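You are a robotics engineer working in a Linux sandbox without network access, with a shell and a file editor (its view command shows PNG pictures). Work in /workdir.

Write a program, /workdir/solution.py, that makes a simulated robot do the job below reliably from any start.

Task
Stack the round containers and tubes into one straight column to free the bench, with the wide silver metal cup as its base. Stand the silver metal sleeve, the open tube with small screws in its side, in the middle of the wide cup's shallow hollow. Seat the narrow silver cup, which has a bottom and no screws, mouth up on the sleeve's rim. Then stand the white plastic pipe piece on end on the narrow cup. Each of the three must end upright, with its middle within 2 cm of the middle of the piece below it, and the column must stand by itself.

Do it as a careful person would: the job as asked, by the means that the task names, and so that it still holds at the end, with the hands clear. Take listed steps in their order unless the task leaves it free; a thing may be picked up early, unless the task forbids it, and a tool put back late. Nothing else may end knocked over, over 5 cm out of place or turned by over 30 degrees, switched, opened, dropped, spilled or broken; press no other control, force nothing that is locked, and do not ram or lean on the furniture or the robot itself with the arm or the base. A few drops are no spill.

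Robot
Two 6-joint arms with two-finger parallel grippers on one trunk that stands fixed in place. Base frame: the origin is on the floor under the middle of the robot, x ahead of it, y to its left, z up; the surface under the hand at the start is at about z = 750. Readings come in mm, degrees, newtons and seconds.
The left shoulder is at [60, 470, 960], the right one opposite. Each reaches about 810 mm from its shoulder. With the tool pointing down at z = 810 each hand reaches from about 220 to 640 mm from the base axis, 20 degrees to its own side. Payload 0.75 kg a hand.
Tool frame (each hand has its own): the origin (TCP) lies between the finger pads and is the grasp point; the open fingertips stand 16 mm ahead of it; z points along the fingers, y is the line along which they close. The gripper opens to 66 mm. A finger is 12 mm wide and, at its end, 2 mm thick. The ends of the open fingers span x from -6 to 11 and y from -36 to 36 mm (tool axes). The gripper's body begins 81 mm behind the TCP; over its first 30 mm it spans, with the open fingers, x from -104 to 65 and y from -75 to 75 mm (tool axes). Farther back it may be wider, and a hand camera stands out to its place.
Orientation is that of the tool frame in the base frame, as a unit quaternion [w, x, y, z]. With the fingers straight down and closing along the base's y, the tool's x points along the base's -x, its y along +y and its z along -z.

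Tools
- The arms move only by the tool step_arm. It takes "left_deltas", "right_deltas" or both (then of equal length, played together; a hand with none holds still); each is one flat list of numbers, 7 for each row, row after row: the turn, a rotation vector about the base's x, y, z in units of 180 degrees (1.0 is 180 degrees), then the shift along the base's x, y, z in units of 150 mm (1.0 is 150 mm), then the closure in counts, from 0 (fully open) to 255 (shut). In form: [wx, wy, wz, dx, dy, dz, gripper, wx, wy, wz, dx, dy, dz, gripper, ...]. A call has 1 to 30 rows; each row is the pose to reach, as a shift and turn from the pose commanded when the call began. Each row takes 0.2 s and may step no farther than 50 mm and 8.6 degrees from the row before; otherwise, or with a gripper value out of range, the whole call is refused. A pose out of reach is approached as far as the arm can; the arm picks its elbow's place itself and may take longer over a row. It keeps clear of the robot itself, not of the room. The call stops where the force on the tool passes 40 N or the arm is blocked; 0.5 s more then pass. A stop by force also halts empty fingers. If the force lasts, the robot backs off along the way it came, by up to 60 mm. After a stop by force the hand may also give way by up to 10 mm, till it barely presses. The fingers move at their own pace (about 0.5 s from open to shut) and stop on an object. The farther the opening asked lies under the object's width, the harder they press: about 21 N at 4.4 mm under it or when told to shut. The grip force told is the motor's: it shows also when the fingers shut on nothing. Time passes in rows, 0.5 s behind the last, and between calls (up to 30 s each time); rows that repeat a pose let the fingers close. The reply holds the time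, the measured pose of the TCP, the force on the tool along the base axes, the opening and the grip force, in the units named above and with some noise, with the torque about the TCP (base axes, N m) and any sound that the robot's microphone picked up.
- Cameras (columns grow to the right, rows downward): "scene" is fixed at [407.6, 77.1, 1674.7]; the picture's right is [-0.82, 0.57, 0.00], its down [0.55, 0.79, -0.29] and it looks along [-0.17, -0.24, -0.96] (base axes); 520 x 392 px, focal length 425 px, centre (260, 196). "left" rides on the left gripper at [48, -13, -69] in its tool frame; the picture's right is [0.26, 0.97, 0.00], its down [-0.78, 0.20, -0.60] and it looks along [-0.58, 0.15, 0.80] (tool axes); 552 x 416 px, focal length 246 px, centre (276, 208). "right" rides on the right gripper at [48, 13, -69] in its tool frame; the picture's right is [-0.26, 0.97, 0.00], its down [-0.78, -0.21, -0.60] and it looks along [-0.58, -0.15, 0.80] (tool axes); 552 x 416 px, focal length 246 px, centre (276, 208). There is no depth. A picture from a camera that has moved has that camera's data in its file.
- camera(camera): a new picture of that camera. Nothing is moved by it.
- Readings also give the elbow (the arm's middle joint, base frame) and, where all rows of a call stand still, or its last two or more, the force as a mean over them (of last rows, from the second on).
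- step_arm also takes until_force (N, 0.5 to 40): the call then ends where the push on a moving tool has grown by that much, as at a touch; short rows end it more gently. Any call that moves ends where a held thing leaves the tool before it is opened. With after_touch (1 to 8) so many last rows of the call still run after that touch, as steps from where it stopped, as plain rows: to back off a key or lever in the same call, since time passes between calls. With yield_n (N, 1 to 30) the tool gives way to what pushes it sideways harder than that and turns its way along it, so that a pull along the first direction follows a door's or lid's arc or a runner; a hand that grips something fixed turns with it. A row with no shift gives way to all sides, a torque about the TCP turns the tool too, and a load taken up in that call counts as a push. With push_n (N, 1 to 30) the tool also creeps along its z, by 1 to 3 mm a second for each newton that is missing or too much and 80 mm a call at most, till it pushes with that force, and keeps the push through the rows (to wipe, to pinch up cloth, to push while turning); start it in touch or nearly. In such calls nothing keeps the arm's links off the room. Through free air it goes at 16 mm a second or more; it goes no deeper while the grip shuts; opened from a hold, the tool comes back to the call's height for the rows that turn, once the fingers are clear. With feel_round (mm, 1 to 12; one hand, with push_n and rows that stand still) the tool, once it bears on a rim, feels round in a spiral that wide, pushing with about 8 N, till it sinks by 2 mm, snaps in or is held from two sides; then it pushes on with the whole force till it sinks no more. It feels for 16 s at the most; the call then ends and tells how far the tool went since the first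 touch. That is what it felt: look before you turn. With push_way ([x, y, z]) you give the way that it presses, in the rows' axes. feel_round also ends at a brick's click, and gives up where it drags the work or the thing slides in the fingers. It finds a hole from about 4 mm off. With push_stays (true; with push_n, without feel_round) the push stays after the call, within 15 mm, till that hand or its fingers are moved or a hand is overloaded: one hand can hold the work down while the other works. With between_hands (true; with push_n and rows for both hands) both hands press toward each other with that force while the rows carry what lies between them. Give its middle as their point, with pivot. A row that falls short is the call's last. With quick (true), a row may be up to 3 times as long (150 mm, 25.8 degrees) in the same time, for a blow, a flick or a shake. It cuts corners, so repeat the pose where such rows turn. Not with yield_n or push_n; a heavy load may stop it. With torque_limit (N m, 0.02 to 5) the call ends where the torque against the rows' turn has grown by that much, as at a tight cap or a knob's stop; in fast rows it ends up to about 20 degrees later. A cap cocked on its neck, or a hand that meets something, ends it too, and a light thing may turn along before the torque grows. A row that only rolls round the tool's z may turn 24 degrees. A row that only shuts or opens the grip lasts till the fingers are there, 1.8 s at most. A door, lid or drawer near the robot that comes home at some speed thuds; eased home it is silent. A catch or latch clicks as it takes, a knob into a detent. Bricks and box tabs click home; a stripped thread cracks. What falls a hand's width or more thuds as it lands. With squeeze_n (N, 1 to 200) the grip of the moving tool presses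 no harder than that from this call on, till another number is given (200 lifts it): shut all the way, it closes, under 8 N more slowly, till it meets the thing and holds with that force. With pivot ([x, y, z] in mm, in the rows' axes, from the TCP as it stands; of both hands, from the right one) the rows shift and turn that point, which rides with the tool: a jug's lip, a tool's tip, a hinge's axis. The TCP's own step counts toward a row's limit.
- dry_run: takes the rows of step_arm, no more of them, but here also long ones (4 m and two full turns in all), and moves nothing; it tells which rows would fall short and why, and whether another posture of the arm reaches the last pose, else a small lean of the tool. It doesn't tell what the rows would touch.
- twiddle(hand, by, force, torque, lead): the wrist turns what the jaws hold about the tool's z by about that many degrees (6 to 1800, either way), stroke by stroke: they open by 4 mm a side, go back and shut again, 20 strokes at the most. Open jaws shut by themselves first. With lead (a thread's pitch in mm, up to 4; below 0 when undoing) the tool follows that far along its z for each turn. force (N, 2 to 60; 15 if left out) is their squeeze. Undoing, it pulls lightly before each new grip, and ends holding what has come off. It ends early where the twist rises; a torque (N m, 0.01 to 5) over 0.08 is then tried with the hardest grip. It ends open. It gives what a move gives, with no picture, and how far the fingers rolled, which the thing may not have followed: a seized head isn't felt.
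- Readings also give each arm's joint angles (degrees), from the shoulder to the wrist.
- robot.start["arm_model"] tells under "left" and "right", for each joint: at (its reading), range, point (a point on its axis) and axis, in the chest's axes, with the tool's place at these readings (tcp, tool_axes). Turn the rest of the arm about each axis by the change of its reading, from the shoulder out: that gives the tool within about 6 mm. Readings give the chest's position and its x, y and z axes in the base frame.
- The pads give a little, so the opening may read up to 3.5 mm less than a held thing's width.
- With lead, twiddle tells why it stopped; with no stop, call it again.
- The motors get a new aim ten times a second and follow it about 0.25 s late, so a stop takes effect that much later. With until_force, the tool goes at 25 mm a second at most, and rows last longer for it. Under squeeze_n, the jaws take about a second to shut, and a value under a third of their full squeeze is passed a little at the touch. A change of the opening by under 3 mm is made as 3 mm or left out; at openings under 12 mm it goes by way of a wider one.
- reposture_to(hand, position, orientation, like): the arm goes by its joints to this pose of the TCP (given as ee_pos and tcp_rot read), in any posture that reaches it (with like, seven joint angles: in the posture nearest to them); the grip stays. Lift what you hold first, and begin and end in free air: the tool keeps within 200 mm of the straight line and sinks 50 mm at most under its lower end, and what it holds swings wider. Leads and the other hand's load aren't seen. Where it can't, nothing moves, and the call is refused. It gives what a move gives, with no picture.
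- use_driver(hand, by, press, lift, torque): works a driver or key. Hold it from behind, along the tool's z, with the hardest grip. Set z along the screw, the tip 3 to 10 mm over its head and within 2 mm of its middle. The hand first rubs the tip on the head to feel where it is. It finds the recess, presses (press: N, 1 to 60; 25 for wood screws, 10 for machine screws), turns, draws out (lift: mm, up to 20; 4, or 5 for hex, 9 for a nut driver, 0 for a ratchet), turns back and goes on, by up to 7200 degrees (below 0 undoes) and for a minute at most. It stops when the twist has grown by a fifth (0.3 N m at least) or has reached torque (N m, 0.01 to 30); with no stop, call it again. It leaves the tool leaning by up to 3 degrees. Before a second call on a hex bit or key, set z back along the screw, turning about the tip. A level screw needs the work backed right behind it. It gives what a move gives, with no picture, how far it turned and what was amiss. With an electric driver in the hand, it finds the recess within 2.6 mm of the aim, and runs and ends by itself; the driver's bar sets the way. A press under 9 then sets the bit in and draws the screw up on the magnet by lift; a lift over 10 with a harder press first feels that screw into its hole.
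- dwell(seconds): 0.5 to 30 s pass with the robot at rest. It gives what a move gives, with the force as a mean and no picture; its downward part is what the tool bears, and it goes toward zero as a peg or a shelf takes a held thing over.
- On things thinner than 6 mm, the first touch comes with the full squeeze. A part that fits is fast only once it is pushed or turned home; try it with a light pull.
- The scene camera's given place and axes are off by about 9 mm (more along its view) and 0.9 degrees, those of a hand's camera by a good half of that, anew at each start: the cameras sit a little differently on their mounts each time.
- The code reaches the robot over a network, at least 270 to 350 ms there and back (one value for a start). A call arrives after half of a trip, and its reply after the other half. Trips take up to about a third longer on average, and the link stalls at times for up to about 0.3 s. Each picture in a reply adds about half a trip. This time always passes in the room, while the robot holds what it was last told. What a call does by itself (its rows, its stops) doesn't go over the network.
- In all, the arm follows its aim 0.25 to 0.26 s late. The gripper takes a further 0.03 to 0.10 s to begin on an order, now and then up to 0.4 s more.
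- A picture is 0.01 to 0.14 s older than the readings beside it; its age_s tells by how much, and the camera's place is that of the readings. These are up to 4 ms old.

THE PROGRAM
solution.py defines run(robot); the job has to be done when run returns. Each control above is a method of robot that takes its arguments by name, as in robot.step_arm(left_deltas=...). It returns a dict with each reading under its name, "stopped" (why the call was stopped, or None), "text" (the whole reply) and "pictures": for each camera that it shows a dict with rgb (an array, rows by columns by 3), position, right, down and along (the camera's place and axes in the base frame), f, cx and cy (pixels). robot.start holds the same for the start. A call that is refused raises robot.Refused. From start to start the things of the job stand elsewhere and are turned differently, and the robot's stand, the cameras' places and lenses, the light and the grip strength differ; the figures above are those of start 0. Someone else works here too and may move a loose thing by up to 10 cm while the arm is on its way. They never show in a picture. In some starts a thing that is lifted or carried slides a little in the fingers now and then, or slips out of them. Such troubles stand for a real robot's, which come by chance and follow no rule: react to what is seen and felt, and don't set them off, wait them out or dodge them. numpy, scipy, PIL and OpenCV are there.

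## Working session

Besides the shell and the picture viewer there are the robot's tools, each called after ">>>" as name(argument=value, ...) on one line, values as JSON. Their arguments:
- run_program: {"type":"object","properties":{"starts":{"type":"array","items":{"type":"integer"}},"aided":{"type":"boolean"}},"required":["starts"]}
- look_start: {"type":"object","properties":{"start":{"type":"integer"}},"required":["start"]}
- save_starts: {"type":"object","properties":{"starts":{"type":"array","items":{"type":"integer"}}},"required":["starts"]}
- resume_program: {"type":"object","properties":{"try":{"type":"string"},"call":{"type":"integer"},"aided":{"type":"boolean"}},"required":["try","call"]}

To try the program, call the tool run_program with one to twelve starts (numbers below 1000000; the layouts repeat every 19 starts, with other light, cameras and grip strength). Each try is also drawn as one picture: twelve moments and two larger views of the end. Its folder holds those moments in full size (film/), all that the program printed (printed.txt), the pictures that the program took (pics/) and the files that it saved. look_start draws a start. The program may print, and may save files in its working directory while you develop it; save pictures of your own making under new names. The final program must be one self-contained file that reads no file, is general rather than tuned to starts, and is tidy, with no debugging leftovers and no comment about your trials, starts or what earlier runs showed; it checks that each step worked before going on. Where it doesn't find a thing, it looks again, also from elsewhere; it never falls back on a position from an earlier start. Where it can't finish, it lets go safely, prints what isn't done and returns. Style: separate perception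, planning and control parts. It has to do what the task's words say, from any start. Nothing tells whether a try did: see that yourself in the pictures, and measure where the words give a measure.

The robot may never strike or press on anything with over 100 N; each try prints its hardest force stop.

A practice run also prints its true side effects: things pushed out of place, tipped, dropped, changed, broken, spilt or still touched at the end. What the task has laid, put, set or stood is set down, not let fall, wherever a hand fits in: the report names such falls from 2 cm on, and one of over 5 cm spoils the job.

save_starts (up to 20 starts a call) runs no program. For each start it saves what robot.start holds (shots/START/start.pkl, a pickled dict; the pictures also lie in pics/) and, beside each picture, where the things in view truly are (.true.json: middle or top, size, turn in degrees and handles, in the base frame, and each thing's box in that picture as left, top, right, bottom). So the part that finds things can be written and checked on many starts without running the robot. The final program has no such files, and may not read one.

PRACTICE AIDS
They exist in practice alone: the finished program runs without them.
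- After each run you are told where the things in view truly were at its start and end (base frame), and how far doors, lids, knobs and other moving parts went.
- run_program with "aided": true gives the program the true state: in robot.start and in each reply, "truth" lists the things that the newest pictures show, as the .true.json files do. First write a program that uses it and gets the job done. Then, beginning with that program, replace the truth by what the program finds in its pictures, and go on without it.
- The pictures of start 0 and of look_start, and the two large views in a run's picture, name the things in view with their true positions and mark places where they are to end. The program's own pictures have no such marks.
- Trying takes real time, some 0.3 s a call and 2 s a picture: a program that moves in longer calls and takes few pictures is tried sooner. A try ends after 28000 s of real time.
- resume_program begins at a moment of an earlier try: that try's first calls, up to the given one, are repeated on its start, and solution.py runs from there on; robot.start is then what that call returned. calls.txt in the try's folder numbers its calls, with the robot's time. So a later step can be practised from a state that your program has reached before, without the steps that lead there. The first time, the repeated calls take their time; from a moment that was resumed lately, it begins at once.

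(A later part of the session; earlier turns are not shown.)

```bash
cd /workdir; cat src/a_base.py; cat dev/x_topple.py dev/harness.py dev/t_id.py
```

```text
"""Stack the sleeve, the narrow cup and the pipe piece on the wide cup.

The file has four parts: perception (what a picture shows), estimation (where the
pieces and the hands really are), planning (which hand takes a piece, and how) and
control (moving the arms and doing the job).  Lengths are in mm, angles in radians.
"""
from contextlib import suppress
from dataclasses import dataclass, replace
from functools import partial
from itertools import islice, product

import cv2
import numpy as np
from scipy.spatial.transform import Rotation

UP = np.array([0.0, 0.0, 1.0])
DEG = np.pi / 180
BENCH_Z = 750.0
BENCH_AREA = ((140.0, 640.0), (-460.0, 380.0))  # x and y range searched for the pieces
OPEN_WIDTH = 66.0
HANDS = ("left", "right")


class Trouble(Exception):
    """A step did not work."""
    weight = 1


class Setback(Trouble):
    """A trouble that is unlikely to go away at the next try."""
    weight = 8


# ======================================================================================
# Geometry
# ======================================================================================

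def unit(v):
    return v / np.linalg.norm(v, axis=-1, keepdims=True)


def turn(rotvec):
    return cv2.Rodrigues(np.asarray(rotvec, float))[0]


def turn_between(start, end):
    """The rotation vector that takes orientation `start` to `end`."""
    return Rotation.from_matrix(end @ start.T).as_rotvec()


def angle_between(a, b):
    return float(np.arctan2(np.linalg.norm(np.cross(a, b)), a @ b))


def apart(a, b):
    """The distance between two points, seen from above."""
    return float(np.linalg.norm((a - b)[:2]))


def forward(heading):
    return np.array([np.cos(heading), np.sin(heading), 0.0])


def heading_of(direction):
    return float(np.arctan2(direction[1], direction[0]))


def circle(count):
    angles = np.linspace(0, 2 * np.pi, count, endpoint=False)
    return np.stack([np.cos(angles), np.sin(angles)], axis=1)


def across(axis):
    """Two unit vectors square to `axis` and to each other."""
    first = unit(np.cross([0.0, 1.0, 0.0] if abs(axis[2]) > 0.7 else UP, axis))
    return first, np.cross(axis, first)


def orthonormal(columns):
    u, _, vt = np.linalg.svd(np.array(columns, float).T)
    return u @ vt


@dataclass(frozen=True)
class Pose:
    R: np.ndarray
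    p: np.ndarray

    def __matmul__(self, other):
        return Pose(self.R @ other.R, self.apply(other.p))

    def apply(self, points):
        return points @ self.R.T + self.p

    def inverse(self):
        return Pose(self.R.T, -self.R.T @ self.p)

    def shifted(self, shift):
        return Pose(self.R, self.p + shift)

    def distance(self, other):
        """The length of the way to another pose; a turn counts as the arc that it makes at 250 mm."""
        return max(np.linalg.norm(other.p - self.p), 250 * np.linalg.norm(turn_between(self.R, other.R)))

    def toward(self, other, share):
        return Pose(turn(share * turn_between(self.R, other.R)) @ self.R,
                    self.p + share * (other.p - self.p))


@dataclass(frozen=True)
class Shape:
    """A round piece.  `rings` are its visible circles as (radius, depth under the top, place)."""
    name: str
    height: float
    radius: float
    bore: float
    floor: float  # depth of the hollow; the whole height for an open tube
    rings: tuple


WIDE_CUP = Shape("wide cup", 66.0, 45.5, 39.2, 30.0,
                 ((39.2, 0.0, "mouth"), (42.4, -2.0, "rim"), (45.5, 0.0, "rim"), (45.5, 65.0, "foot")))
SLEEVE = Shape("sleeve", 62.0, 28.0, 22.9, 62.0,
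               ((22.9, 0.5, "mouth"), (28.0, 0.5, "rim"), (22.9, 61.0, "inside"), (28.0, 61.0, "foot")))
NARROW_CUP = Shape("narrow cup", 52.0, 31.0, 25.8, 46.0,
                   ((25.8, -0.4, "mouth"), (28.4, -2.2, "rim"), (31.0, -0.4, "rim"), (31.0, 51.0, "foot")))
PIPE = Shape("pipe piece", 75.0, 25.0, 21.9, 75.0,
             ((21.9, 0.0, "mouth"), (25.0, 0.0, "rim"), (21.9, 74.0, "inside"), (25.0, 74.0, "foot")))
SCREW_DEPTH, SCREW_REACH = 22.0, 43.0  # of the sleeve's two opposite screws, from its top and axis

COLUMN = (WIDE_CUP, SLEEVE, NARROW_CUP, PIPE)
BELOW = dict(zip(COLUMN[1:], COLUMN))


def sinks(shape):
    """How far the piece goes into the one below it: to the floor where it fits the hollow."""
    return BELOW[shape].floor if shape.radius < BELOW[shape].bore else 0.0


def column_level(shape):
    """The height of the piece's top over the bench, once it is in the column."""
    return shape.height + (column_level(BELOW[shape]) - sinks(shape) if shape in BELOW else 0.0)


@dataclass(frozen=True)
class Piece:
    """A shape at a place: `top` is the middle of its mouth, `axis` points out of the mouth."""
    shape: Shape
    top: np.ndarray
    axis: np.ndarray

    @property
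    def foot(self):
        return self.top - self.shape.height * self.axis

    @property
    def middle(self):
        return self.top - self.shape.height / 2 * self.axis

    @property
    def lies(self):
        return bool(abs(self.axis[2]) < 0.5)

    @property
    def flipped(self):
        return Piece(self.shape, self.foot, -self.axis)

    @property
    def outline(self):
        """Points round both ends."""
        ring = self.shape.radius * circle(16) @ across(self.axis)
        return np.vstack([self.top + ring, self.foot + ring])

    @property
    def spread(self):
        """How far it reaches out from its middle, seen from above."""
        radius = SCREW_REACH if self.shape is SLEEVE else self.shape.radius
        return float(np.hypot(radius, self.shape.height / 2)) if self.lies else radius

    def moved(self, pose):
        return Piece(self.shape, pose.apply(self.top), pose.R @ self.axis)

    def hides(self, points, eye):
        """Which of `points` this piece, taken as solid, hides from `eye`."""
        samples = points[:, None] + np.geomspace(0.01, 1.0, 40)[:, None] * (eye - points)[:, None]
        return (self.distance(samples) < 1.0).any(axis=1)

    def distance(self, points):
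        """Distance of `points` from the solid piece; negative inside it."""
        offset = points - self.middle
        along = offset @ self.axis
        radial = np.sqrt(np.maximum((offset ** 2).sum(-1) - along ** 2, 0)) - self.shape.radius
        axial = np.abs(along) - self.shape.height / 2
        return np.hypot(np.maximum(radial, 0), np.maximum(axial, 0)) + np.minimum(np.maximum(radial, axial), 0)



# development only: tip one piece over on the bench, to exercise the recovery
_deliver=Job.deliver; _tipped=[]
def _deliver2(self):
    load=self.load; arm=load.arm; P=self.planner; E=self.estimate
    rng=np.random.default_rng(int(abs(sum(self.robot.start['pictures']['scene']['position']))*10))
    if _tipped or load.shape is not COLUMN[1+int(rng.integers(3))]: return _deliver(self)
    _tipped.append(1); self.lift(); w=E.piece(WIDE_CUP).top
    for i in range(900):
        spot=load.origin+rng.uniform(0,.9)*(w-load.origin)+rng.uniform(0,80)*forward(rng.uniform(0,6.28))
        if not 320<spot[0]<480 or any(apart(spot,o.middle)<o.spread+50 for o in E.pieces()): continue
        h=P.bearing(arm.hand,spot)+rng.uniform(-.8,.8); up=place_pose(load.in_tool,np.r_[spot[:2],E.bench+LOW_GAP],h)
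        R=turn(rng.uniform(65,85)*DEG*forward(rng.uniform(0,6.28))); m=up.apply(load.in_tool.middle); pose=Pose(R,m-R@m)@up
        pose=pose.shifted((E.bench+22-load.in_tool.moved(pose).outline[:,2].min())*UP)
        if P.strain(arm.hand,[up,pose,backed_off(pose,50)],E.pieces())<2.5: break
    else: return _deliver(self)
    self.travel(arm,up); arm.go(pose,speed=80.); arm.set_fingers(0); arm.go(backed_off(arm.pose,50),speed=60.)
    raise Trouble(f'X tipped the {load.shape.name}')
Job.deliver=_deliver2


# ---------------------------------------------------------------- development harness
import pickle as _pk, traceback as _tb, time as _time
from PIL import Image as _Im
np.set_printoptions(suppress=True, precision=2, linewidth=200)
_TN={'metal sleeve':SLEEVE,'wide metal cup':WIDE_CUP,'narrow metal cup':NARROW_CUP,'pipe offcut':PIPE}
class _Spy:
    def __init__(s, r): s.r=r; s.start=r.start; s.Refused=r.Refused; s.log=[]; s.n=0; s.truth={}; s.clock=0; s.now=[]; s.tr(r.start)
    def tr(s,o):
        if o.get('truth'): s.now=o['truth']
        for t in o.get('truth') or []:
            if t['name'] in _TN:
                old=s.truth.get(t['name']); load=_job and _job[0].load
                if old and np.linalg.norm(np.subtract(old['centre'],t['centre']))>4 and not (load and load.shape is _TN[t['name']]):
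                    print(f'   [{s.n}] TRUTH moved',t['name'],old['centre'],t['centre'],'tilt',t['tilt'])
                s.truth[t['name']]=t
    def __getattr__(s, n):
        def f(**k):
            if s.n>900: raise RuntimeError('too many calls')
            o=getattr(s.r,n)(**k); s.n+=1; s.log.append((n,k,{a:b for a,b in o.items() if a not in('pictures','truth')})); s.tr(o); s.clock=o.get('clock',s.clock)
            if o.get('stopped'): print(f'   [{s.n}] STOPPED',o['stopped'])
            for l in o['text'].split('\n'):
                if 'sound' in l or 'thud' in l or 'hear' in l: print('   TEXT',l)
            return o
        return f
_job=[]
_init=Job.__init__
def _init2(self,r):
    _job.append(self); _init(self,r)
Job.__init__=_init2
_print=print
def print(*a):
    l=' '.join(str(x) for x in a); _log.write(l+'\n'); _log.flush()
    if not l.startswith((' ','left','right','width')) or 'TRUTH' in l: _print(l.strip()[:1800 if 'Traceback' in l else 130])
_log=open('log.txt','w')
_spy=None; _pics=[]; _views=[]
def _trace(self, goal):
    print(f'   [{_spy.n}] settle {self.hand[0]} err',self.pose.apply(TIP)-goal.apply(TIP),'lead',self.lead)
Arm.trace=_trace
_note=Arm.note
def _note2(self, reply):
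    _note(self, reply); self.force=np.array(reply[self.hand+'_wrist_force'])
Arm.note=_note2
def _flush():
    while _pics:
        p=_pics.pop(); keep=p.pose
        im=np.clip(255*(p.rgb/np.percentile(p.rgb,98))**.8,0,255).astype(np.uint8)
        for pose,piece,others in p.fits:
            p.pose=pose; P,_,pl=visible_edges(p,piece,others)
            for u,k in zip(p.project(P),pl):
                u=np.round(u).astype(int); im[u[1],u[0]]=(255,0,0) if k=='mouth' else (0,255,0)
        p.pose=keep
        cv2.putText(im,f'{p.number} {p.hand}',(4,14),0,.5,(255,255,0))
        _Im.fromarray(im).save(f'ov_{p.number:03d}.jpg',quality=93,subsampling=0)
_picture=Arm.view
def _picture2(self):
    _flush()
    v=_picture(self); p=v.picture; p.number=_spy.n; p.fits=[]; _pics.append(p); p.hand=self.hand; E=self.estimate; load=_job[0].load
    _views.append(dict(n=p.number,hand=p.hand,pose=(p.pose.R,p.pose.p),tool=(self.pose.R,self.pose.p),width=self.width,bench=E.bench,truth=_spy.now,
        known=[(k.shape.name,k.top,k.axis) for k in E.pieces()],held=load and (load.shape.name,load.piece.top,load.piece.axis)))
    return v
Arm.view=_picture2
_fit=fit_piece
_quiet=[0]
def fit_piece(picture, guess, others=(), slack=6.0, lean=3*DEG):
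    s=_fit(picture, guess, others, slack, lean)
    if not _quiet[0]:
        if s is None: print(f'   [{_spy.n}] fit {guess.shape.name}: none')
        else:
            print(f'   [{_spy.n}] fit {guess.shape.name} d={np.linalg.norm(s.piece.top-picture.pose.p):.0f} slack {slack:.1f} top',s.piece.top,'shift',s.piece.top-guess.top,'axis',s.piece.axis/DEG,f'm{s.mouth:.2f} b{s.body:.2f} seen{s.seen:.2f}')
            if hasattr(picture,'fits'): picture.fits.append((picture.pose,s.piece,list(others)))
    return s
def _wrap(name):
    g=globals().get(name)
    def w(picture,*a,**k):
        _quiet[0]+=1
        try: f=g(picture,*a,**k)
        finally: _quiet[0]-=1
        for s in (f.values() if isinstance(f,dict) else f):
            t=[t for n,t in _spy.truth.items() if _TN[n] is s.piece.shape]
            print(f'   [{_spy.n}] {name}',s.piece.shape.name,f'd={np.linalg.norm(s.piece.top-picture.pose.p):.0f}',s.piece.top,s.piece.axis,f'm{s.mouth:.2f} b{s.body:.2f} seen{s.seen:.2f}',('off',s.piece.middle-t[0]['centre']) if t else '')
            if hasattr(picture,'fits'): picture.fits.append((picture.pose,s.piece,[]))
        return f
    if g: globals()[name]=w
_wrap('identify'); _wrap('find_fallen')
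_absorb=Estimate.absorb
def _absorb2(self,view,sighting,*a,**k):
    ok=_absorb(self,view,sighting,*a,**k)
    print('      absorb',sighting.piece.shape.name,ok,self.last[0][:3],self.last[0][3:]/DEG,'chi2 %.1f'%self.last[1],'->',self.piece(sighting.piece.shape).top)
    return ok
Estimate.absorb=_absorb2
_run=run
def run(robot):
    global _spy
    _spy=_Spy(robot); t0=_time.process_time()
    try: _run(_spy)
    except Exception: print(_tb.format_exc())
    finally:
        print('calls',_spy.n,'clock',_spy.clock,'cpu %.0f'%(_time.process_time()-t0)); _flush()
        _pk.dump(_spy.log,open('log.pkl','wb')); _pk.dump(_views,open('views.pkl','wb'))
exec(open('/workdir/dev/lib.py').read())
import time
ok=0;wrong=0;miss=0
for s in range(0,59):
    st=pickle.load(open(f'/workdir/shots/{s}/start.pkl','rb'))
    T={TN[t['name']]:np.array(t['centre']) for c in ('scene','left','right') for t in json.load(open(f'/workdir/shots/{s}/pics/000_{c}.true.json'))['things'] if t['name'] in TN}
    p=Picture(st['pictures']['scene'],campose(st['pictures']['scene']))
    f=identify(p,[(sh,750+sh.height) for sh in COLUMN],20,2*DEG)
    for sh in COLUMN:
        if sh not in f: miss+=1; continue
        if sh in T and np.linalg.norm((f[sh].piece.top-T[sh])[:2])<40: ok+=1
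        else:
            wrong+=1; print(s,sh.name,f[sh].piece.top,'%.2f'%f[sh].score,[k.name for k,v in T.items() if np.linalg.norm((f[sh].piece.top-v)[:2])<40])
print(ok,wrong,miss)
```

```bash
cd /workdir; sed -n 330,483p src/b_percept.py; ls runs | tail -5; ls runs/024* | head -20
```

```text
    rim = colours(piece.top + (shape.bore + shape.radius) / 2 * ring)
    inside = colours(np.vstack([piece.top + share * shape.bore * ring for share in (0.3, 0.55, 0.8)]))
    return rim - bench, inside - bench


def screw_evidence(picture, sleeve, others):
    """For each direction of the screws' line, in steps of 3 degrees, how much the picture speaks for it."""
    out = (circle(120) @ across(sleeve.axis))[:, None]
    points = sleeve.top - SCREW_DEPTH * sleeve.axis + np.linspace(sleeve.shape.radius + 4, SCREW_REACH - 1, 8)[:, None] * out
    flat = points.reshape(-1, 3)
    pixels, normals = picture.project_edge(flat, np.broadcast_to(out, points.shape).reshape(-1, 3))
    shown = picture.shows(pixels)
    for piece in (sleeve, *others):
        shown &= ~piece.hides(flat, picture.pose.p)
    steps = np.linspace(-3, 3, 9)[:, None] * picture.f / np.linalg.norm(sleeve.top - picture.pose.p)
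    slopes = (sample(picture.slope, pixels[:, None] + steps * normals[:, None]) * normals[:, None]).sum(-1)
    ridge = np.maximum(np.minimum(slopes.max(axis=1), -slopes.min(axis=1)), 0)
    evidence = ((ridge / (ridge + 2 * picture.grain) - 0.25) * shown).reshape(2, 60, -1)
    return evidence.sum(axis=(0, 2))


def is_plain(picture, piece):
    """Whether the wall that faces the camera is neither striped nor brown, as those of other round things are."""
    ring, eye = circle(48) @ across(piece.axis), picture.pose.p - piece.middle
    ring = ring[ring @ eye > piece.shape.radius + 0.3 * np.linalg.norm(np.cross(eye, piece.axis))]
    depths = np.linspace(0.15, 0.85, 12)[:, None] * piece.shape.height
    points = (piece.top + piece.shape.radius * ring[:, None] - depths * piece.axis).reshape(-1, 3)
    points = points[picture.shows(picture.project(points))]
    if len(points) < 12:
        return True
    pixels, normals = picture.project_edge(points, piece.axis)
    lengthwise = (sample(picture.slope, pixels) * normals[:, ::-1] * [1, -1]).sum(-1) ** 2
    redness = np.log(picture.rgb[..., 0] / picture.rgb[..., 2])
    brown = np.percentile(lookup(redness, pixels), 75) - np.median(redness[::8, ::8])
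    resolved = min(np.linalg.norm(picture.project(piece.top) - picture.project(piece.foot)) / 25, 1.0) ** 2
    return resolved * np.mean(lengthwise / (lengthwise + picture.grain ** 2)) + 2 * max(brown, 0) < 0.55


def likeness(picture, sighting):
    """How much a fitted piece looks like its kind: by its edges, and by the shades of its rim and inside."""
    rim, inside = shades(picture, sighting.piece)
    bright, dark = np.median(rim.mean(axis=1)), -np.median(inside.mean(axis=1))
    blue = np.median(inside[:, 2] - inside[:, 0])
    edges = 0.3 * sighting.mouth + 0.7 * sighting.body
    if not np.isfinite([bright, dark, blue]).all():
        return edges - 0.2
    white = np.clip((bright - 0.18) / 0.15, -1, 1)
    cup = np.clip((0.8 - dark) / 0.3, -1, 1) / 2 + np.clip((blue - 0.055) / 0.05, -1, 1) / 2
    cup *= np.clip(4 * unit(picture.pose.p - sighting.piece.top)[2] - 2, 0, 1)  # a slanting view shows no bottom
    cue = {PIPE: white, SLEEVE: min(-white, -cup), NARROW_CUP: min(-white, cup), WIDE_CUP: 0.5}
    return edges + 0.1 * cue[sighting.piece.shape]


def rivals(picture, piece, other):
    """Whether two pieces claim the same spot of the picture; one that stands on the other does not."""
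    sizes = [picture.f * part.shape.radius / picture.local(part.top)[2] for part in (piece, other)]
    stacked = abs(piece.top[2] - other.top[2]) > 25 > apart(piece.top, other.top) and min(sizes) < 0.85 * max(sizes)
    return not stacked and np.linalg.norm(picture.project(piece.top) - picture.project(other.top)) < max(sizes)


def identify(picture, wanted, slack, lean, known=(), favour=lambda sighting: 0.0):
    """Sightings of upright pieces, away from the `known` ones.  `wanted` lists (shape, height of its top)."""
    options = []
    for shape, level in wanted:
        for spot in ring_spots(picture, shape.bore * np.array([0.93, 1.0, 1.07]), level, 6):
            guess = Piece(shape, spot, UP)
            if any(rivals(picture, guess, other) for other in known):
                continue
            sighting = fit_piece(picture, guess, known, slack, lean)
            if sighting and sighting.seen > 0.55 and sighting.mouth > 0.4 and sighting.score > 0.54 \
                    and is_plain(picture, sighting.piece):
                misfit = (sighting.piece.top[2] - level) / (slack + 0.02 * np.linalg.norm(spot - picture.pose.p))
                options.append((likeness(picture, sighting) - 0.15 * misfit ** 2 + favour(sighting), sighting))
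    found = {}
    for merit, sighting in best_first(options):
        taken = any(rivals(picture, sighting.piece, other.piece) for other in found.values())
        if merit > 0.55 and not taken and sighting.piece.shape not in found:
            found[sighting.piece.shape] = sighting
    return found


def match_outline(picture, piece, shifts):
    """How well both ends and both sides of the piece match for each shift; one good edge alone counts little."""
    shape = replace(piece.shape, rings=((piece.shape.radius, 0.5, "rim"), (piece.shape.radius, piece.shape.height - 1, "foot")))
    points, tangents, places = (part[::2] for part in visible_edges(picture, replace(piece, shape=shape)))
    left = (points - piece.top) @ np.cross(piece.axis, picture.pose.p - piece.top) > 0
    parts = np.array([places == "rim", places == "foot", (places == "side") & left, (places == "side") & ~left])
    parts = parts[parts.sum(axis=1) > 3]
    if len(parts) < 3:
        return np.zeros(len(shifts))
    _, normals = picture.project_edge(points, tangents)
    matches = agreement(lookup(picture.soft_direction, picture.project(points + shifts[:, None])), normals, False)
    scores = np.maximum(matches @ parts.T / parts.sum(axis=1), 0)
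    return np.sqrt(scores).mean(axis=1) ** 2 * len(parts) / 4


def find_fallen(picture, shape, bench, known=()):
    """Sightings of the piece lying on its side, the best first; either end may be given as its top."""
    cell, options, guesses = 45.0, [], []
    steps = np.arange(-cell / 2, cell / 2, 2.5)
    shifts = np.array(list(product(steps, steps, [0.0])))
    for x, y in product(*(np.arange(low, high, cell) for low, high in BENCH_AREA)):
        middle = np.array([x, y, bench + shape.radius])
        if not (picture.shows(picture.project(middle)) and 60 < picture.local(middle)[2] < 420):
            continue
        for axis in map(forward, np.arange(0, 180, 10) * DEG):
            top = middle + shape.height / 2 * axis
            scores = match_outline(picture, Piece(shape, top, axis), shifts)
            options.append((scores.max(), Piece(shape, top + shifts[scores.argmax()], axis)))
    for score, guess in best_first(options):
        free = all(other.distance(guess.middle) > shape.radius / 2 for other in known)
        fresh = sum(apart(guess.middle, other.middle) < shape.radius for other in guesses) < 3
        if score > 0.15 and len(guesses) < 10 and free and fresh and is_plain(picture, guess):
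            guesses.append(guess)
    options = [((sighting.body + match_outline(picture, sighting.piece, np.zeros((1, 3)))[0]) / 2, sighting)
               for guess in guesses if (sighting := fit_fallen(picture, guess, known, 6.0))]
    return [sighting for merit, sighting in best_first(options) if merit > 0.53]


def fit_fallen(picture, guess, others, slack):
    """Fit a piece whose open end may be either of its ends."""
    sightings = [fit_piece(picture, piece, others, slack, 5 * DEG) for piece in (guess, guess.flipped)]
    return max(filter(None, sightings), key=lambda sighting: sighting.body, default=None)


def end_evidence(picture, piece, others):
    """Positive where the picture shows that the piece's top is at the given end, negative for the other end."""
    if piece.shape is SLEEVE:
        return (screw_evidence(picture, piece, others).max() - screw_evidence(picture, piece.flipped, others).max()) / 2
    for sense, end in ((1, piece), (-1, piece.flipped)):
        if piece.shape is NARROW_CUP and unit(picture.pose.p - end.top) @ end.axis > 0.25:
            sighting = fit_piece(picture, end, others, 2.0, 2 * DEG)
            return sense * 3 * (sighting.mouth - 0.5) if sighting and sighting.seen > 0.6 else 0.0
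    return 0.0


# ---- other things on the bench ----

GRID_CELL, GRID_CORNER, GRID_SIZE = 8.0, np.array([300.0, -560.0]), (60, 140)


def clutter_evidence(picture, bench):
    """For each cell of a grid on the bench: 1 where something dark or striped stands, -1 where not, 0 if unseen."""
    cells = GRID_CORNER + GRID_CELL * np.moveaxis(np.indices(GRID_SIZE), 0, -1)
    points = np.stack([np.dstack([cells, np.full(GRID_SIZE, bench + height)]) for height in (35, 60, 85, 110)])
    pixels = picture.project(points)
    stripe = cv2.getStructuringElement(cv2.MORPH_ELLIPSE, (23, 23))
    shown = picture.shows(pixels) & (picture.local(points)[..., 2] > 60) \
        & (lookup(cv2.dilate(picture.blocked, stripe), pixels) == 0)
    shade = cv2.morphologyEx(cv2.GaussianBlur(picture.grey, (0, 0), 1.5), cv2.MORPH_OPEN, stripe)
    clear = (shown & (lookup(shade, pixels) > 0.68)).any(axis=0)
    return np.where(clear, -1, shown[0] & (shown.sum(axis=0) > 2))


024_start14
024_start15
024_start16
024_start18
024_start19
runs/024_start11:
calls.txt
film
film.png
log.pkl
log.txt
ov_004.jpg
ov_006.jpg
ov_008.jpg
ov_010.jpg
ov_012.jpg
ov_017.jpg
ov_020.jpg
ov_022.jpg
ov_028.jpg
ov_032.jpg
ov_036.jpg
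ov_038.jpg
ov_040.jpg
ov_042.jpg
```

```bash
cd /workdir; cat src/d_plan.py src/e_arm.py
```

```text
# ======================================================================================
# Planning
# ======================================================================================

GRIP_DEPTH = 21.0   # of the fingertips under a standing piece's top
STAND_OFF = 85.0    # along the fingers, for a close look at a piece
LOOK_OFF = 170.0    # along the fingers, for a first look at it
CARRY_GAP = 18.0    # between a carried piece and another that it passes over
LOW_GAP = 28.0      # between a carried piece and the bench, or another that it passes by
ENTRY_LEAN = 15 * DEG         # of a piece that is led into a close hollow
INNER_BENCH = (300.0, 440.0)  # the range of x in which a piece is best put down
RIGHTING_TILTS = np.array([-30, 45, -37, 53]) * DEG    # of fingers that can stand a lying piece up by a quarter turn
SHIFTING_TILTS = np.array([15, 30, -15, 2, -2]) * DEG  # of fingers that can only lay it elsewhere
ROBOT_STAND = np.array([160.0, 830.0])  # x of the front and z of the top of the robot's own stand
EASY_STRETCH = 0.92  # of an arm; beyond it the joints' friction alone may read as a force that stops the arm
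RELAY_COST = 8.0     # of putting a piece down for the other hand to take


def hand_pose(point, heading, tilt):
    """The pose with the fingertips at `point`, the fingers leaning by `tilt` to point toward `heading`."""
    rotation = turn(heading * UP) @ turn([0, -tilt, 0]) @ np.diag([-1.0, 1.0, -1.0])
    return Pose(rotation, point - rotation @ TIP)


def place_pose(held, foot, heading, lean=0.0):
    """The pose that puts the foot of `held`, given in tool axes, at `foot`; its top leans back toward the arm."""
    ahead = unit(np.cross([0.0, 1.0, 0.0], held.axis))
    rotation = turn(heading * UP) @ turn([0, -lean, 0]) @ np.array([ahead, np.cross(held.axis, ahead), held.axis])
    return Pose(rotation, foot - rotation @ held.foot)


def backed_off(pose, distance):
    return pose.shifted(-distance * pose.R[:, 2])


def raised_to(pose, level, point=TIP):
    """The pose, raised as far as needed to bring `point`, given in tool axes, up to `level`."""
    return pose.shifted(max(level - pose.apply(point)[2], 0) * UP)


def coming_and_going(pose):
    """The poses that a hand passes through when it takes or leaves a piece at `pose`."""
    return [pose, backed_off(pose, STAND_OFF / 2), backed_off(pose, STAND_OFF), pose.shifted(2 * LOW_GAP * UP)]


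def shortfall(wanted, value, scale):
    """The cost of `value` being under `wanted`, or over it where `scale` is negative."""
    return max((wanted - value) / scale, 0) ** 2


def cheaper(*options):
    return min(options, key=lambda option: option[0])


def fits_closely(shape):
    return 0 < BELOW[shape].bore - shape.radius < 3


def hand_outline(camera):
    """Points on the open hand, in tool axes."""
    fingers = [(x + lean * back, side * (y + flare * back), TIP_Z - back)
               for back in range(0, 81, 16) for x, lean in ((-6, -0.2), (11, 0.2)) for side in (-1, 1)
               for y, flare in ((33, 0.1), (36, 0.42))]
    body = [(x, y, z) for x in np.linspace(-104, 65, 8) for y in np.linspace(-75, 75, 7) for z in (-81, -111)]
    wrist = [(x, y, z) for x in (-50, 0, 50) for y in (-50, 0, 50) for z in (-150, -200, -240)]
    lens = camera + [(x, y, z) for x in (-18, 18) for y in (-22, 0, 22) for z in (-20, 5)]
    return np.vstack([fingers, body, wrist, lens])


@dataclass(frozen=True)
class Grip:
    """How a hand takes a piece: across its axis, near its top or, with `by_foot`, near its foot."""
    hand: str
    tilt: float
    heading: float = 0.0  # of no account on a lying piece, where the fingers point toward the other end
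    by_foot: bool = False

    def pose(self, piece):
        piece = piece.flipped if self.by_foot else piece
        if piece.lies:
            return backed_off(hand_pose(piece.top - 9.5 * piece.axis, heading_of(-self.tilt * piece.axis), self.tilt), -7)
        pose = hand_pose(piece.top - 0.6 * GRIP_DEPTH * UP, self.heading, self.tilt)
        return backed_off(pose, -0.4 * GRIP_DEPTH / np.cos(self.tilt))

    def held(self, piece, pose=None):
        """The piece in tool axes, centred between the fingers.  Either end of the pipe will do for its top."""
        held = piece.moved((pose or self.pose(piece)).inverse())
        held = held.flipped if self.by_foot and piece.shape is PIPE else held
        return Piece(held.shape, held.top * [1, 0, 1], unit(held.axis * [1, 0, 1]))

    def resembles(self, other):
        return other is not None and replace(other, heading=self.heading) == self and abs(other.heading - self.heading) < 6 * DEG


@dataclass(frozen=True)
class Seat:
    """Where and how a held piece is set down; it lies on its side where `lean` is a quarter turn."""
    foot: np.ndarray
    heading: float
    lean: float = 0.0

    def pose(self, held, height=0.0):
        return place_pose(held, self.foot + height * UP, self.heading, self.lean)


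class Planner:
    def __init__(self, estimate):
        self.estimate = estimate
        self.stretch_limits = dict.fromkeys(HANDS, 0.975)
        self.blocked = []  # poses at which an open hand has been stopped

    # ---- what an arm can do ----

    def joints_for(self, hand, pose, near=None):
        """The joint readings at which the tool truly is at `pose`, or None."""
        chain, errors = self.estimate.chains[hand], self.estimate.joint_errors(hand)
        if self.stretch(hand, pose) > 0.998:
            return None
        joints = chain.solve(pose, chain.home if near is None else near + errors)
        return None if joints is None else joints - errors

    def posture(self, hand, pose, near=None):
        """Like `joints_for`, but with the wrist always bent the same way."""
        joints = self.joints_for(hand, pose, near)
        if joints is None:
            return None
        if np.sin(joints[4]) < 0:
            joints = joints * [1, 1, 1, 1, -1, 1] + np.array([0, 0, 0, np.pi, 0, np.pi])
        return (joints + np.pi) % (2 * np.pi) - np.pi

    def stretch(self, hand, pose):
        chain = self.estimate.chains[hand]
        return np.linalg.norm(pose.apply(chain.wrist) - chain.shoulder) / chain.span

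    def overreach(self, hand, poses):
        """The cost of the arm's stretch at these poses."""
        stretch = max(self.stretch(hand, pose) for pose in poses)
        if stretch > self.stretch_limits[hand]:
            return np.inf
        return shortfall(EASY_STRETCH - 0.03, stretch, -0.025) + shortfall(EASY_STRETCH, stretch, -0.01)

    def bearing(self, hand, point):
        return heading_of(point - self.estimate.chains[hand].shoulder)

    def nearest_hand(self, point, hands=HANDS):
        return min(hands, key=lambda hand: apart(point, self.estimate.chains[hand].shoulder))

    def within_reach(self, hand, pose, stretch=None):
        """The pose, drawn in toward the shoulder as far as needed."""
        chain, stretch = self.estimate.chains[hand], stretch or min(EASY_STRETCH, self.stretch_limits[hand])
        wrist = pose.apply(chain.wrist) - chain.shoulder
        excess = np.linalg.norm(wrist[:2]) - np.sqrt(max((stretch * chain.span) ** 2 - wrist[2] ** 2, 0))
        return pose.shifted(-max(excess, 0) * forward(heading_of(wrist)))

    def strain(self, hand, poses, obstacles):
        """How awkward these poses are: near the arm's limits or near other things; infinite if one is impossible."""
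        limits, bench = self.estimate.chains[hand].limits, self.estimate.bench
        overreach = self.overreach(hand, poses)
        if overreach == np.inf:
            return np.inf
        outline = hand_outline(self.estimate.mount(hand).p)
        points = np.vstack([pose.apply(outline) for pose in poses])
        room = min(2 * (points[:, 2].min() - bench - 4), (points[:, ::2] - ROBOT_STAND).max(axis=1).min(),
                   *(piece.distance(points).min() for piece in obstacles))
        if room < 3:
            return np.inf
        joints, bend = None, np.inf
        for pose in poses:
            joints = self.posture(hand, pose, joints)
            if joints is None or abs(joints[3]) > 110 * DEG or joints[4] < 12 * DEG \
                    or min((joints - limits[:, 0]).min(), (limits[:, 1] - joints).min()) < 6 * DEG:
                return np.inf
            bend = min(bend, joints[4])
        crowding = shortfall(30, room, 10) + min(shortfall(22, self.estimate.clutter.distance(points, bench), 9), 40)
        crowding += sum(40 * np.exp(-(min(map(spot.distance, poses)) / 70) ** 2) for spot in self.blocked)
        return overreach + crowding + shortfall(30 * DEG, bend, 10 * DEG) + shortfall(0.5, -poses[0].R[2, 2], 0.12)

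    def best_heading(self, hand, point, poses, obstacles, dislike=lambda heading: 0.0):
        """The cost and the best heading of a hand at `point` that has to take the `poses(heading)`."""
        best = (np.inf, None)
        for swing in sorted(np.arange(-100, 101, 10) * DEG, key=abs):
            heading = self.bearing(hand, point) + swing
            cost = (swing / (50 * DEG)) ** 2 + 0.5 * (heading / (90 * DEG)) ** 2
            if cost < best[0]:
                cost += self.strain(hand, poses(heading), obstacles)
            if cost < best[0]:
                best = cheaper(best, (cost + dislike(heading), heading))
        return best

    # ---- ways ----

    def carry_level(self, shape):
        """The height at which the foot of this piece passes over all the others."""
        return max([other.top[2] for other in self.estimate.pieces(but=shape)] + [self.estimate.bench + PIPE.height]) + CARRY_GAP

    def travel_level(self):
        """The height at which the fingertips pass over everything on the bench."""
        return self.estimate.bench + column_level(COLUMN[-1]) + 35

    def way(self, hand, start, goal):
        """Poses on the straight line to the goal; in a wide turn the hand turns as its joints would."""
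        shares = np.linspace(0, 1, 41)
        poses = [start.toward(goal, share) for share in shares]
        first, last = self.posture(hand, start), self.posture(hand, goal)
        if first is None or last is None or np.abs(last - first).max() < 40 * DEG:
            return poses
        return [Pose(self.estimate.tool(hand, first + share * (last - first)).R, pose.p) for share, pose in zip(shares, poses)]

    def clearing(self, hand, held, pose):
        """How far the pose has to be raised for the hand and `held`, given in tool axes, to pass over what is near."""
        bench, lifts = self.estimate.bench, []
        for points, gap, margin in ((held.outline, LOW_GAP, LOW_GAP), (hand_outline(self.estimate.mount(hand).p), 15, 5)):
            points = pose.apply(points)
            floor = np.full(len(points), bench + gap)
            for other in self.estimate.pieces(but=held.shape):
                near = np.linalg.norm((points - other.middle)[:, :2], axis=1) < other.spread + margin
                floor[near] = np.maximum(floor[near], other.outline[:, 2].max() + min(gap, CARRY_GAP))
            lifts.append((floor - points[:, 2]).max())
        return max(lifts)

    def lifted(self, hand, held, way):
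        """The way with its heights changed, so that `held` goes low over the bench and higher only over other pieces."""
        heights = np.array([pose.p[2] + self.clearing(hand, held, pose) for pose in way])
        heights[[0, -1]] = way[0].p[2], way[-1].p[2]
        run = np.linspace(0, way[0].distance(way[-1]), len(way))
        heights = (heights - 2.5 * np.abs(run - run[:, None])).max(axis=1)
        heights = np.minimum(np.maximum.accumulate(heights), np.maximum.accumulate(heights[::-1])[::-1])
        return [way[0], *(Pose(pose.R, np.r_[pose.p[:2], height]) for pose, height in zip(way, heights)), way[-1]]

    def carrying(self, hand, held, start, goal):
        """Poses that take `held` to the goal, round other pieces rather than over them where there is room for that."""
        straight, best = self.way(hand, start, goal), (np.inf, None)
        bulge = np.sin(np.linspace(0, np.pi, len(straight)))[:, None] * forward(heading_of(goal.p - start.p) + np.pi / 2)
        near, far = np.sort([*INNER_BENCH, start.apply(held.foot)[0], goal.apply(held.foot)[0]])[[0, -1]]
        for bow in (0, 40, -40, 80, -80, 120, -120):
            path = self.lifted(hand, held, [pose.shifted(bow * shift) for pose, shift in zip(straight, bulge)])
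            middles = np.array([pose.apply(held.middle) for pose in path])
            heights = middles[1:, 2] - held.shape.height / 2 - self.estimate.bench
            cost = np.linalg.norm(np.diff(middles, axis=0), axis=1) @ np.interp(heights, (40, 70), (1, 4))
            if bow and cost < best[0]:
                inside = near - 10 < middles[:, 0].min() and middles[:, 0].max() < far + 10
                cost += 40 + 30 * self.strain(hand, path[8:-8:4], ()) if inside else np.inf
            best = cheaper(best, (cost, path))
        return best[1]

    # ---- standing pieces ----

    def picking(self, hand, piece, tilt, screws, former):
        """The cost and the best heading for taking the piece at this tilt, with the fingers clear of its screws."""
        def dislike(heading):
            change = 0.0 if former is None or Grip(hand, tilt, heading).resembles(former) else 0.6
            off_screws = np.pi / 2 if screws is None else np.arcsin(abs(np.cos(heading - screws)))
            return np.inf if off_screws < 33 * DEG else change + shortfall(55 * DEG, off_screws, 20 * DEG)

        return self.best_heading(hand, piece.top, lambda heading: coming_and_going(Grip(hand, tilt, heading).pose(piece)),
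                                 self.estimate.pieces(but=piece.shape), dislike)

    def placing(self, hand, held, foot):
        """The cost and the best heading for standing `held`, given in tool axes, on the column at `foot`."""
        def poses(heading):
            pose = place_pose(held, foot, heading)
            over = raised_to(pose, self.carry_level(held.shape), held.foot)
            leaning = [place_pose(held, foot + sinks(held.shape) * UP, heading, ENTRY_LEAN)] * fits_closely(held.shape)
            return [pose, backed_off(pose, STAND_OFF), over] + leaning

        beside = [other for other in self.estimate.pieces(but=held.shape) if apart(other.top, foot) > 25]
        return self.best_heading(hand, foot, poses, beside)

    def relay(self, hand, origin, foot):
        """The cost of leaving a piece where both hands reach it, and that place; it suits best across the bench's middle."""
        side = np.sign(self.estimate.chains[hand].shoulder[1])
        halfway = np.array([INNER_BENCH[0], -50 * side, origin[2]])
        if side * origin[1] > 60 and side * foot[1] < 0:
            return RELAY_COST, halfway
        return 3 * RELAY_COST if apart(origin, halfway) > 60 else np.inf, halfway

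    def grip(self, piece, foot, screws=None, former=None):
        """The best way to take `piece` so that it can be stood at `foot`, or None; a `former` choice is favoured."""
        best = (np.inf, None)
        for tilt, hand in product(sorted(np.arange(5, 51, 5) * DEG, key=lambda tilt: abs(tilt - 16 * DEG)), HANDS):
            cost = ((tilt - 16 * DEG) / (14 * DEG)) ** 2 + (former is not None and former.hand != hand)
            if cost < best[0]:
                more, heading = self.picking(hand, piece, tilt, screws, former)
                cost, grip = cost + more, Grip(hand, tilt, heading)
            if cost < best[0]:
                more, _ = cheaper(self.placing(hand, grip.held(piece), foot), self.relay(hand, piece.middle, foot))
                best = cheaper(best, (cost + more, grip))
        self.cost = best[0]  # DEV
        return best[1]

    # ---- pieces that have fallen over, and pieces that have to go back on the bench ----

    def lying_grips(self, piece, tilts, ends=(False, True)):
        """The costs and the grips that can take a lying piece, the best first."""
        others = self.estimate.pieces(but=piece.shape)
        grips = [Grip(hand, tilt, by_foot=by_foot) for tilt, hand, by_foot in product(tilts, HANDS, ends)]
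        options = [(self.strain(grip.hand, coming_and_going(grip.pose(piece)), others), grip) for grip in grips]
        return sorted((option for option in options if option[0] < np.inf), key=lambda option: option[0])

    def righting(self, piece, former=None):
        """The best way to take a lying piece so that it can be stood up, or else be laid where it can; or None."""
        best = (np.inf, None)
        for cost, grip in self.lying_grips(piece, [*RIGHTING_TILTS, *SHIFTING_TILTS]):
            cost += 3 * (former is not None and not grip.resembles(former))
            if cost < best[0]:
                more, _ = self.resting(grip.hand, grip.held(piece), piece.middle, best[0] - cost)
                best = cheaper(best, (cost + more, grip))
        self.cost = best[0]  # DEV
        return best[1]

    def resting(self, hand, held, near, limit=np.inf):
        """The cost and the best seat on the bench for `held`: upright, or else lying where it is easy to stand up."""
        best, others, bench = (np.inf, None), self.estimate.pieces(but=held.shape), self.estimate.bench
        spots = [(0, 0), *product((50, 100, 160), np.arange(0, 360, 45) * DEG)]
        for lean, (distance, angle) in product((0.0, np.pi / 2, -np.pi / 2), spots):
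            spot = np.r_[near[:2], bench] + distance * forward(angle)
            room = min([apart(spot, other.middle) - other.spread for other in others]
                       + [self.estimate.clutter.distance(spot[None], bench)]) - held.shape.radius
            cost = distance / 60 + shortfall(50, room, 20) + shortfall(INNER_BENCH[1], spot[0], -40) + 8 * bool(lean)
            if cost > min(best[0], limit) or (distance and (room < 30 or spot[0] < min(near[0], INNER_BENCH[0]))):
                continue

            def seat(heading):
                lying = held.shape.radius * UP + np.sign(lean) * held.shape.height / 2 * forward(heading)
                return Seat(spot + bool(lean) * lying, heading, lean)

            def still_to_do(heading):
                options = self.lying_grips(held.moved(seat(heading).pose(held)), RIGHTING_TILTS, [False]) if lean else [(0,)]
                return 2 * options[0][0] if options else np.inf

            more, heading = self.best_heading(hand, spot, lambda heading: coming_and_going(seat(heading).pose(held)),
                                              others, still_to_do)
            if cost + more < best[0]:
                best = (cost + more, seat(heading))
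        return best

    # ---- places to look from ----

    def lookout(self, hand, point, distance):
        """A pose from which the hand's camera has a clear view of `point`, or None."""
        for tilt in np.array([10, 20, 0, 30, 40]) * DEG:
            pose = raised_to(backed_off(hand_pose(point, 0.6 * self.bearing(hand, point), tilt), distance), self.travel_level())
            if self.strain(hand, [pose], ()) < 1.5:
                return pose
        return None

    def end_view(self, hand, piece):
        """A pose from which the hand's camera sees one end of a lying piece, or None."""
        poses = [backed_off(Grip(hand, tilt * DEG, by_foot=by_foot).pose(piece), 150)
                 for tilt, by_foot in product((35, 25, -42), (False, True))]
        return cheaper((np.inf, None), *((self.strain(hand, [pose], self.estimate.pieces()), pose) for pose in poses))[1]

    def sweep(self, hands, around):
        """Hands and poses that look over the whole bench, beginning near the point `around`."""
        (near, far), (right, left) = BENCH_AREA
        around = np.r_[np.clip(around[0] - 40, near + 50, far - 230), around[1], self.estimate.bench + 60]
        points = [np.array([x, y, around[2]]) for x in np.linspace(near + 50, far - 230, 3)
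                  for y in np.linspace(right + 150, left - 150, 4)]
        for point in [around] + sorted(points, key=lambda point: apart(point, around)):
            hand = self.nearest_hand(point, hands)
            pose = self.lookout(hand, point, 210.0)
            if pose:
                yield hand, pose

    def side_views(self, view, held, base, over):
        """Poses near `over` from which the held piece hides little of `base`, the best first."""
        taken_from, options = view.picture.pose @ self.estimate.mount(view.hand).inverse(), []
        for ahead, aside, up in product((-60, -40, -20, 0, 20), (-80, -60, -40, 40, 60, 80), (0, 25)):
            pose = over.shifted(ahead * np.cross(over.R[:, 1], UP) + aside * over.R[:, 1] + up * UP)
            places = visible_edges(view.picture, base.moved(taken_from @ pose.inverse()), [held.moved(taken_from)])[2]
            effort = 0.25 * np.linalg.norm(pose.p - over.p) + 0.1 * apart(pose.p, taken_from.p) + 6 * self.overreach(view.hand, [pose])
            options.append(((places == "mouth").sum() + 0.2 * len(places) - effort, pose))
        for _, pose in best_first(options):
            if self.strain(view.hand, [pose], self.estimate.pieces()) < np.inf:
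                yield pose


# ======================================================================================
# Control
# ======================================================================================

ROW_TIME = 0.2


def read_tool(reply, hand):
    w, x, y, z = reply[f"{hand}_tcp_rot"]
    return Pose(Rotation.from_quat([x, y, z, w]).as_matrix(), np.array(reply[f"{hand}_ee_pos"]))


def read_camera(shot):
    return Pose(orthonormal([shot["right"], shot["down"], shot["along"]]), np.array(shot["position"], float))


def paced(way, speed):
    """One pose for each row of a move along `way` that starts and ends gently."""
    marks = np.cumsum([0] + [pose.distance(after) + 1e-6 for pose, after in zip(way, way[1:])])
    shares = np.linspace(0, 1, int(np.ceil(1.4 * marks[-1] / (ROW_TIME * speed))) + 1)[1:]
    places = np.interp(shares ** 2 * (3 - 2 * shares) * marks[-1], marks, np.arange(len(way)))
    return [way[index].toward(way[index + 1], place - index)
            for place, index in zip(places, np.minimum(places.astype(int), len(way) - 2))]


class Arm:
    """Moves one hand to true poses.  A joint only starts once its aim leads it by its friction band, so the
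    lead of each joint is tracked and is swung over wherever that joint has to turn back."""

    BAND = np.array([0.14, 0.3, 0.42, 0.16, 0.24, 0.21]) * DEG
    SHOULDER_BAND, SHOULDER_SAG = 0.0019 * DEG, 0.0035 * DEG  # for each mm that the wrist reaches out
    STILL = np.array([0.02, 0.025, 0.025, 0.06, 0.06, 0.15]) * DEG

    def __init__(self, robot, hand, planner):
        self.robot, self.hand, self.planner, self.estimate = robot, hand, planner, planner.estimate
        self.chain = self.estimate.chains[hand]
        self.lead = np.zeros(6)
        self.closure = 0
        self.stopped = None
        self.note(robot.start)
        shot = robot.start["pictures"][hand]
        self.read_mount = read_tool(robot.start, hand).inverse() @ read_camera(shot)

    @property
    def pose(self):
        return self.estimate.tool(self.hand, self.joints)

    def note(self, reply):
        angles = np.radians(reply[f"{self.hand}_joint angles"])[self.chain.moving]
        self.joints = self.refined(read_tool(reply, self.hand), angles)
        self.width = reply[f"{self.hand}_grip_width"]

    def refined(self, tool, angles):
        joints = self.chain.solve(tool, angles)
        return angles if joints is None or np.abs(joints - angles).max() > 3 * DEG else joints

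    def view(self):
        shot = self.robot.camera(camera=self.hand)["pictures"][self.hand]
        read = self.chain.tool(self.joints)
        self.joints = self.refined(read.shifted(shot["position"] - read.apply(self.read_mount.p)), self.joints)
        self.estimate.note_move(self.hand, self.joints)
        picture = Picture(shot, self.estimate.camera(self.hand, self.joints))
        picture.block_fingers(self.pose, self.width)
        return View(self.hand, self.joints, picture)

    def band_and_sag(self, joints):
        reach = np.linalg.norm((self.chain.tool(joints).apply(self.chain.wrist) - self.chain.shoulder)[:2])
        shoulder = np.eye(6)[1] * reach
        return self.BAND + self.SHOULDER_BAND * shoulder, self.SHOULDER_SAG * shoulder

    def aim(self, joints, lead):
        band, sag = self.band_and_sag(joints)
        return self.chain.tool(joints - sag + lead * band)

    def send(self, start, aims):
        """Run the aims as rows, each given from `start`; tells why the robot stopped, if it did."""
        rows, previous = [], start
        for aim in aims:
            count = int(max(np.linalg.norm(aim.p - previous.p) / 45,
                            np.linalg.norm(turn_between(previous.R, aim.R)) / (8 * DEG))) + 1
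            rows += [previous.toward(aim, (index + 1) / count) for index in range(count)]
            previous = aim
        for first in range(0, len(rows), 30):
            deltas = [[*turn_between(start.R, row.R) / np.pi, *(row.p - start.p) / 150] for row in rows[first:first + 30]]
            flat = [value for delta in deltas for value in (*map(float, delta), self.closure)]
            try:
                reply = self.robot.step_arm(**{f"{self.hand}_deltas": flat})
            except self.robot.Refused as refusal:
                return str(refusal)
            self.note(reply)
            if reply["stopped"] or "out of reach" in reply["text"]:
                return reply["stopped"] or "out of reach"
            start = rows[first:first + 30][-1]
        return None

    def go(self, *goals, speed=150.0, swing=1.0):
        """Move along straight lines through the goals."""
        ways = [self.planner.way(self.hand, start, goal) for start, goal in zip((self.pose, *goals), goals)]
        self.follow([pose for way in ways for pose in paced(way, speed)], swing)

    def follow(self, path, swing=1.0):
        """Pass through these poses, one in each row.  `swing` is the share of a lead's swing that is made."""
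        first = driven = joints = self.joints
        lead, start, aims, turned = self.lead, self.aim(joints, self.lead), [], np.zeros(6)
        for pose in path:
            joints = self.planner.joints_for(self.hand, self.planner.within_reach(self.hand, pose, 0.994), joints)
            if joints is None:
                raise Trouble(f"the {self.hand} hand cannot reach that far")
            moves = np.abs(joints - driven) > self.STILL
            turned = np.where(moves, np.sign(joints - driven), turned)
            lead = np.where(moves, lead + swing * (turned - lead), lead)
            driven = np.where(moves, joints, driven)
            aims.append(self.aim(joints, lead))
        self.stopped = self.send(start, aims + aims[-1:])
        if self.stopped:
            self.lead = np.zeros(6)
            self.planner.blocked += [] if self.closure else [self.pose]
            raise Trouble(f"the {self.hand} arm was stopped ({self.stopped})")
        self.lead = np.clip(lead + (joints - self.joints) / self.band_and_sag(joints)[0], -1, 1)
        followed = (turned != 0) & (np.abs(self.joints - first) > 3 * self.STILL)
        self.lead[followed] = turned[followed]

    def settle(self, goal, sideways=0.6, vertical=1.5, tries=5):
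        """Correct the pose until it is within these distances of the goal."""
        for _ in range(tries):
            error = self.pose.apply(TIP) - goal.apply(TIP)
            self.trace(goal)  # DEV
            if np.linalg.norm(error[:2]) < sideways and abs(error[2]) < vertical:
                return True
            self.go(goal, speed=40.0, swing=0.85)
        self.trace(goal)  # DEV
        return False

    def ease(self):
        """Draw in an arm that was stopped while stretched out, and keep it shorter from then on.  It goes up and
        down again, as the friction of shoulder and elbow cancels in the force reading where both turn the same way."""
        stretch, limits = self.planner.stretch(self.hand, self.pose), self.planner.stretch_limits
        if self.stopped and stretch > EASY_STRETCH - 0.01:
            limits[self.hand] = min(limits[self.hand], stretch - 0.015)
            turns = np.vstack([np.linspace((0, 0), (-12, -1), 10), np.linspace((-12, -1), (-11, 15), 10)]) * DEG
            wrists = [self.estimate.tool(self.hand, self.joints + np.r_[0, pair, 0, 0, 0]).apply(self.chain.wrist) for pair in turns]
            self.follow([self.pose.shifted(wrist - wrists[0]) for wrist in wrists])

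    def set_fingers(self, closure):
        self.closure = closure
        here = self.pose
        self.send(here, [here] * 3)

    def grips(self, shape):
        """Whether the fingers are shut on something as wide as this piece."""
        return self.closure > 0 and -4.0 < self.width - 2 * shape.radius < 1.5
```

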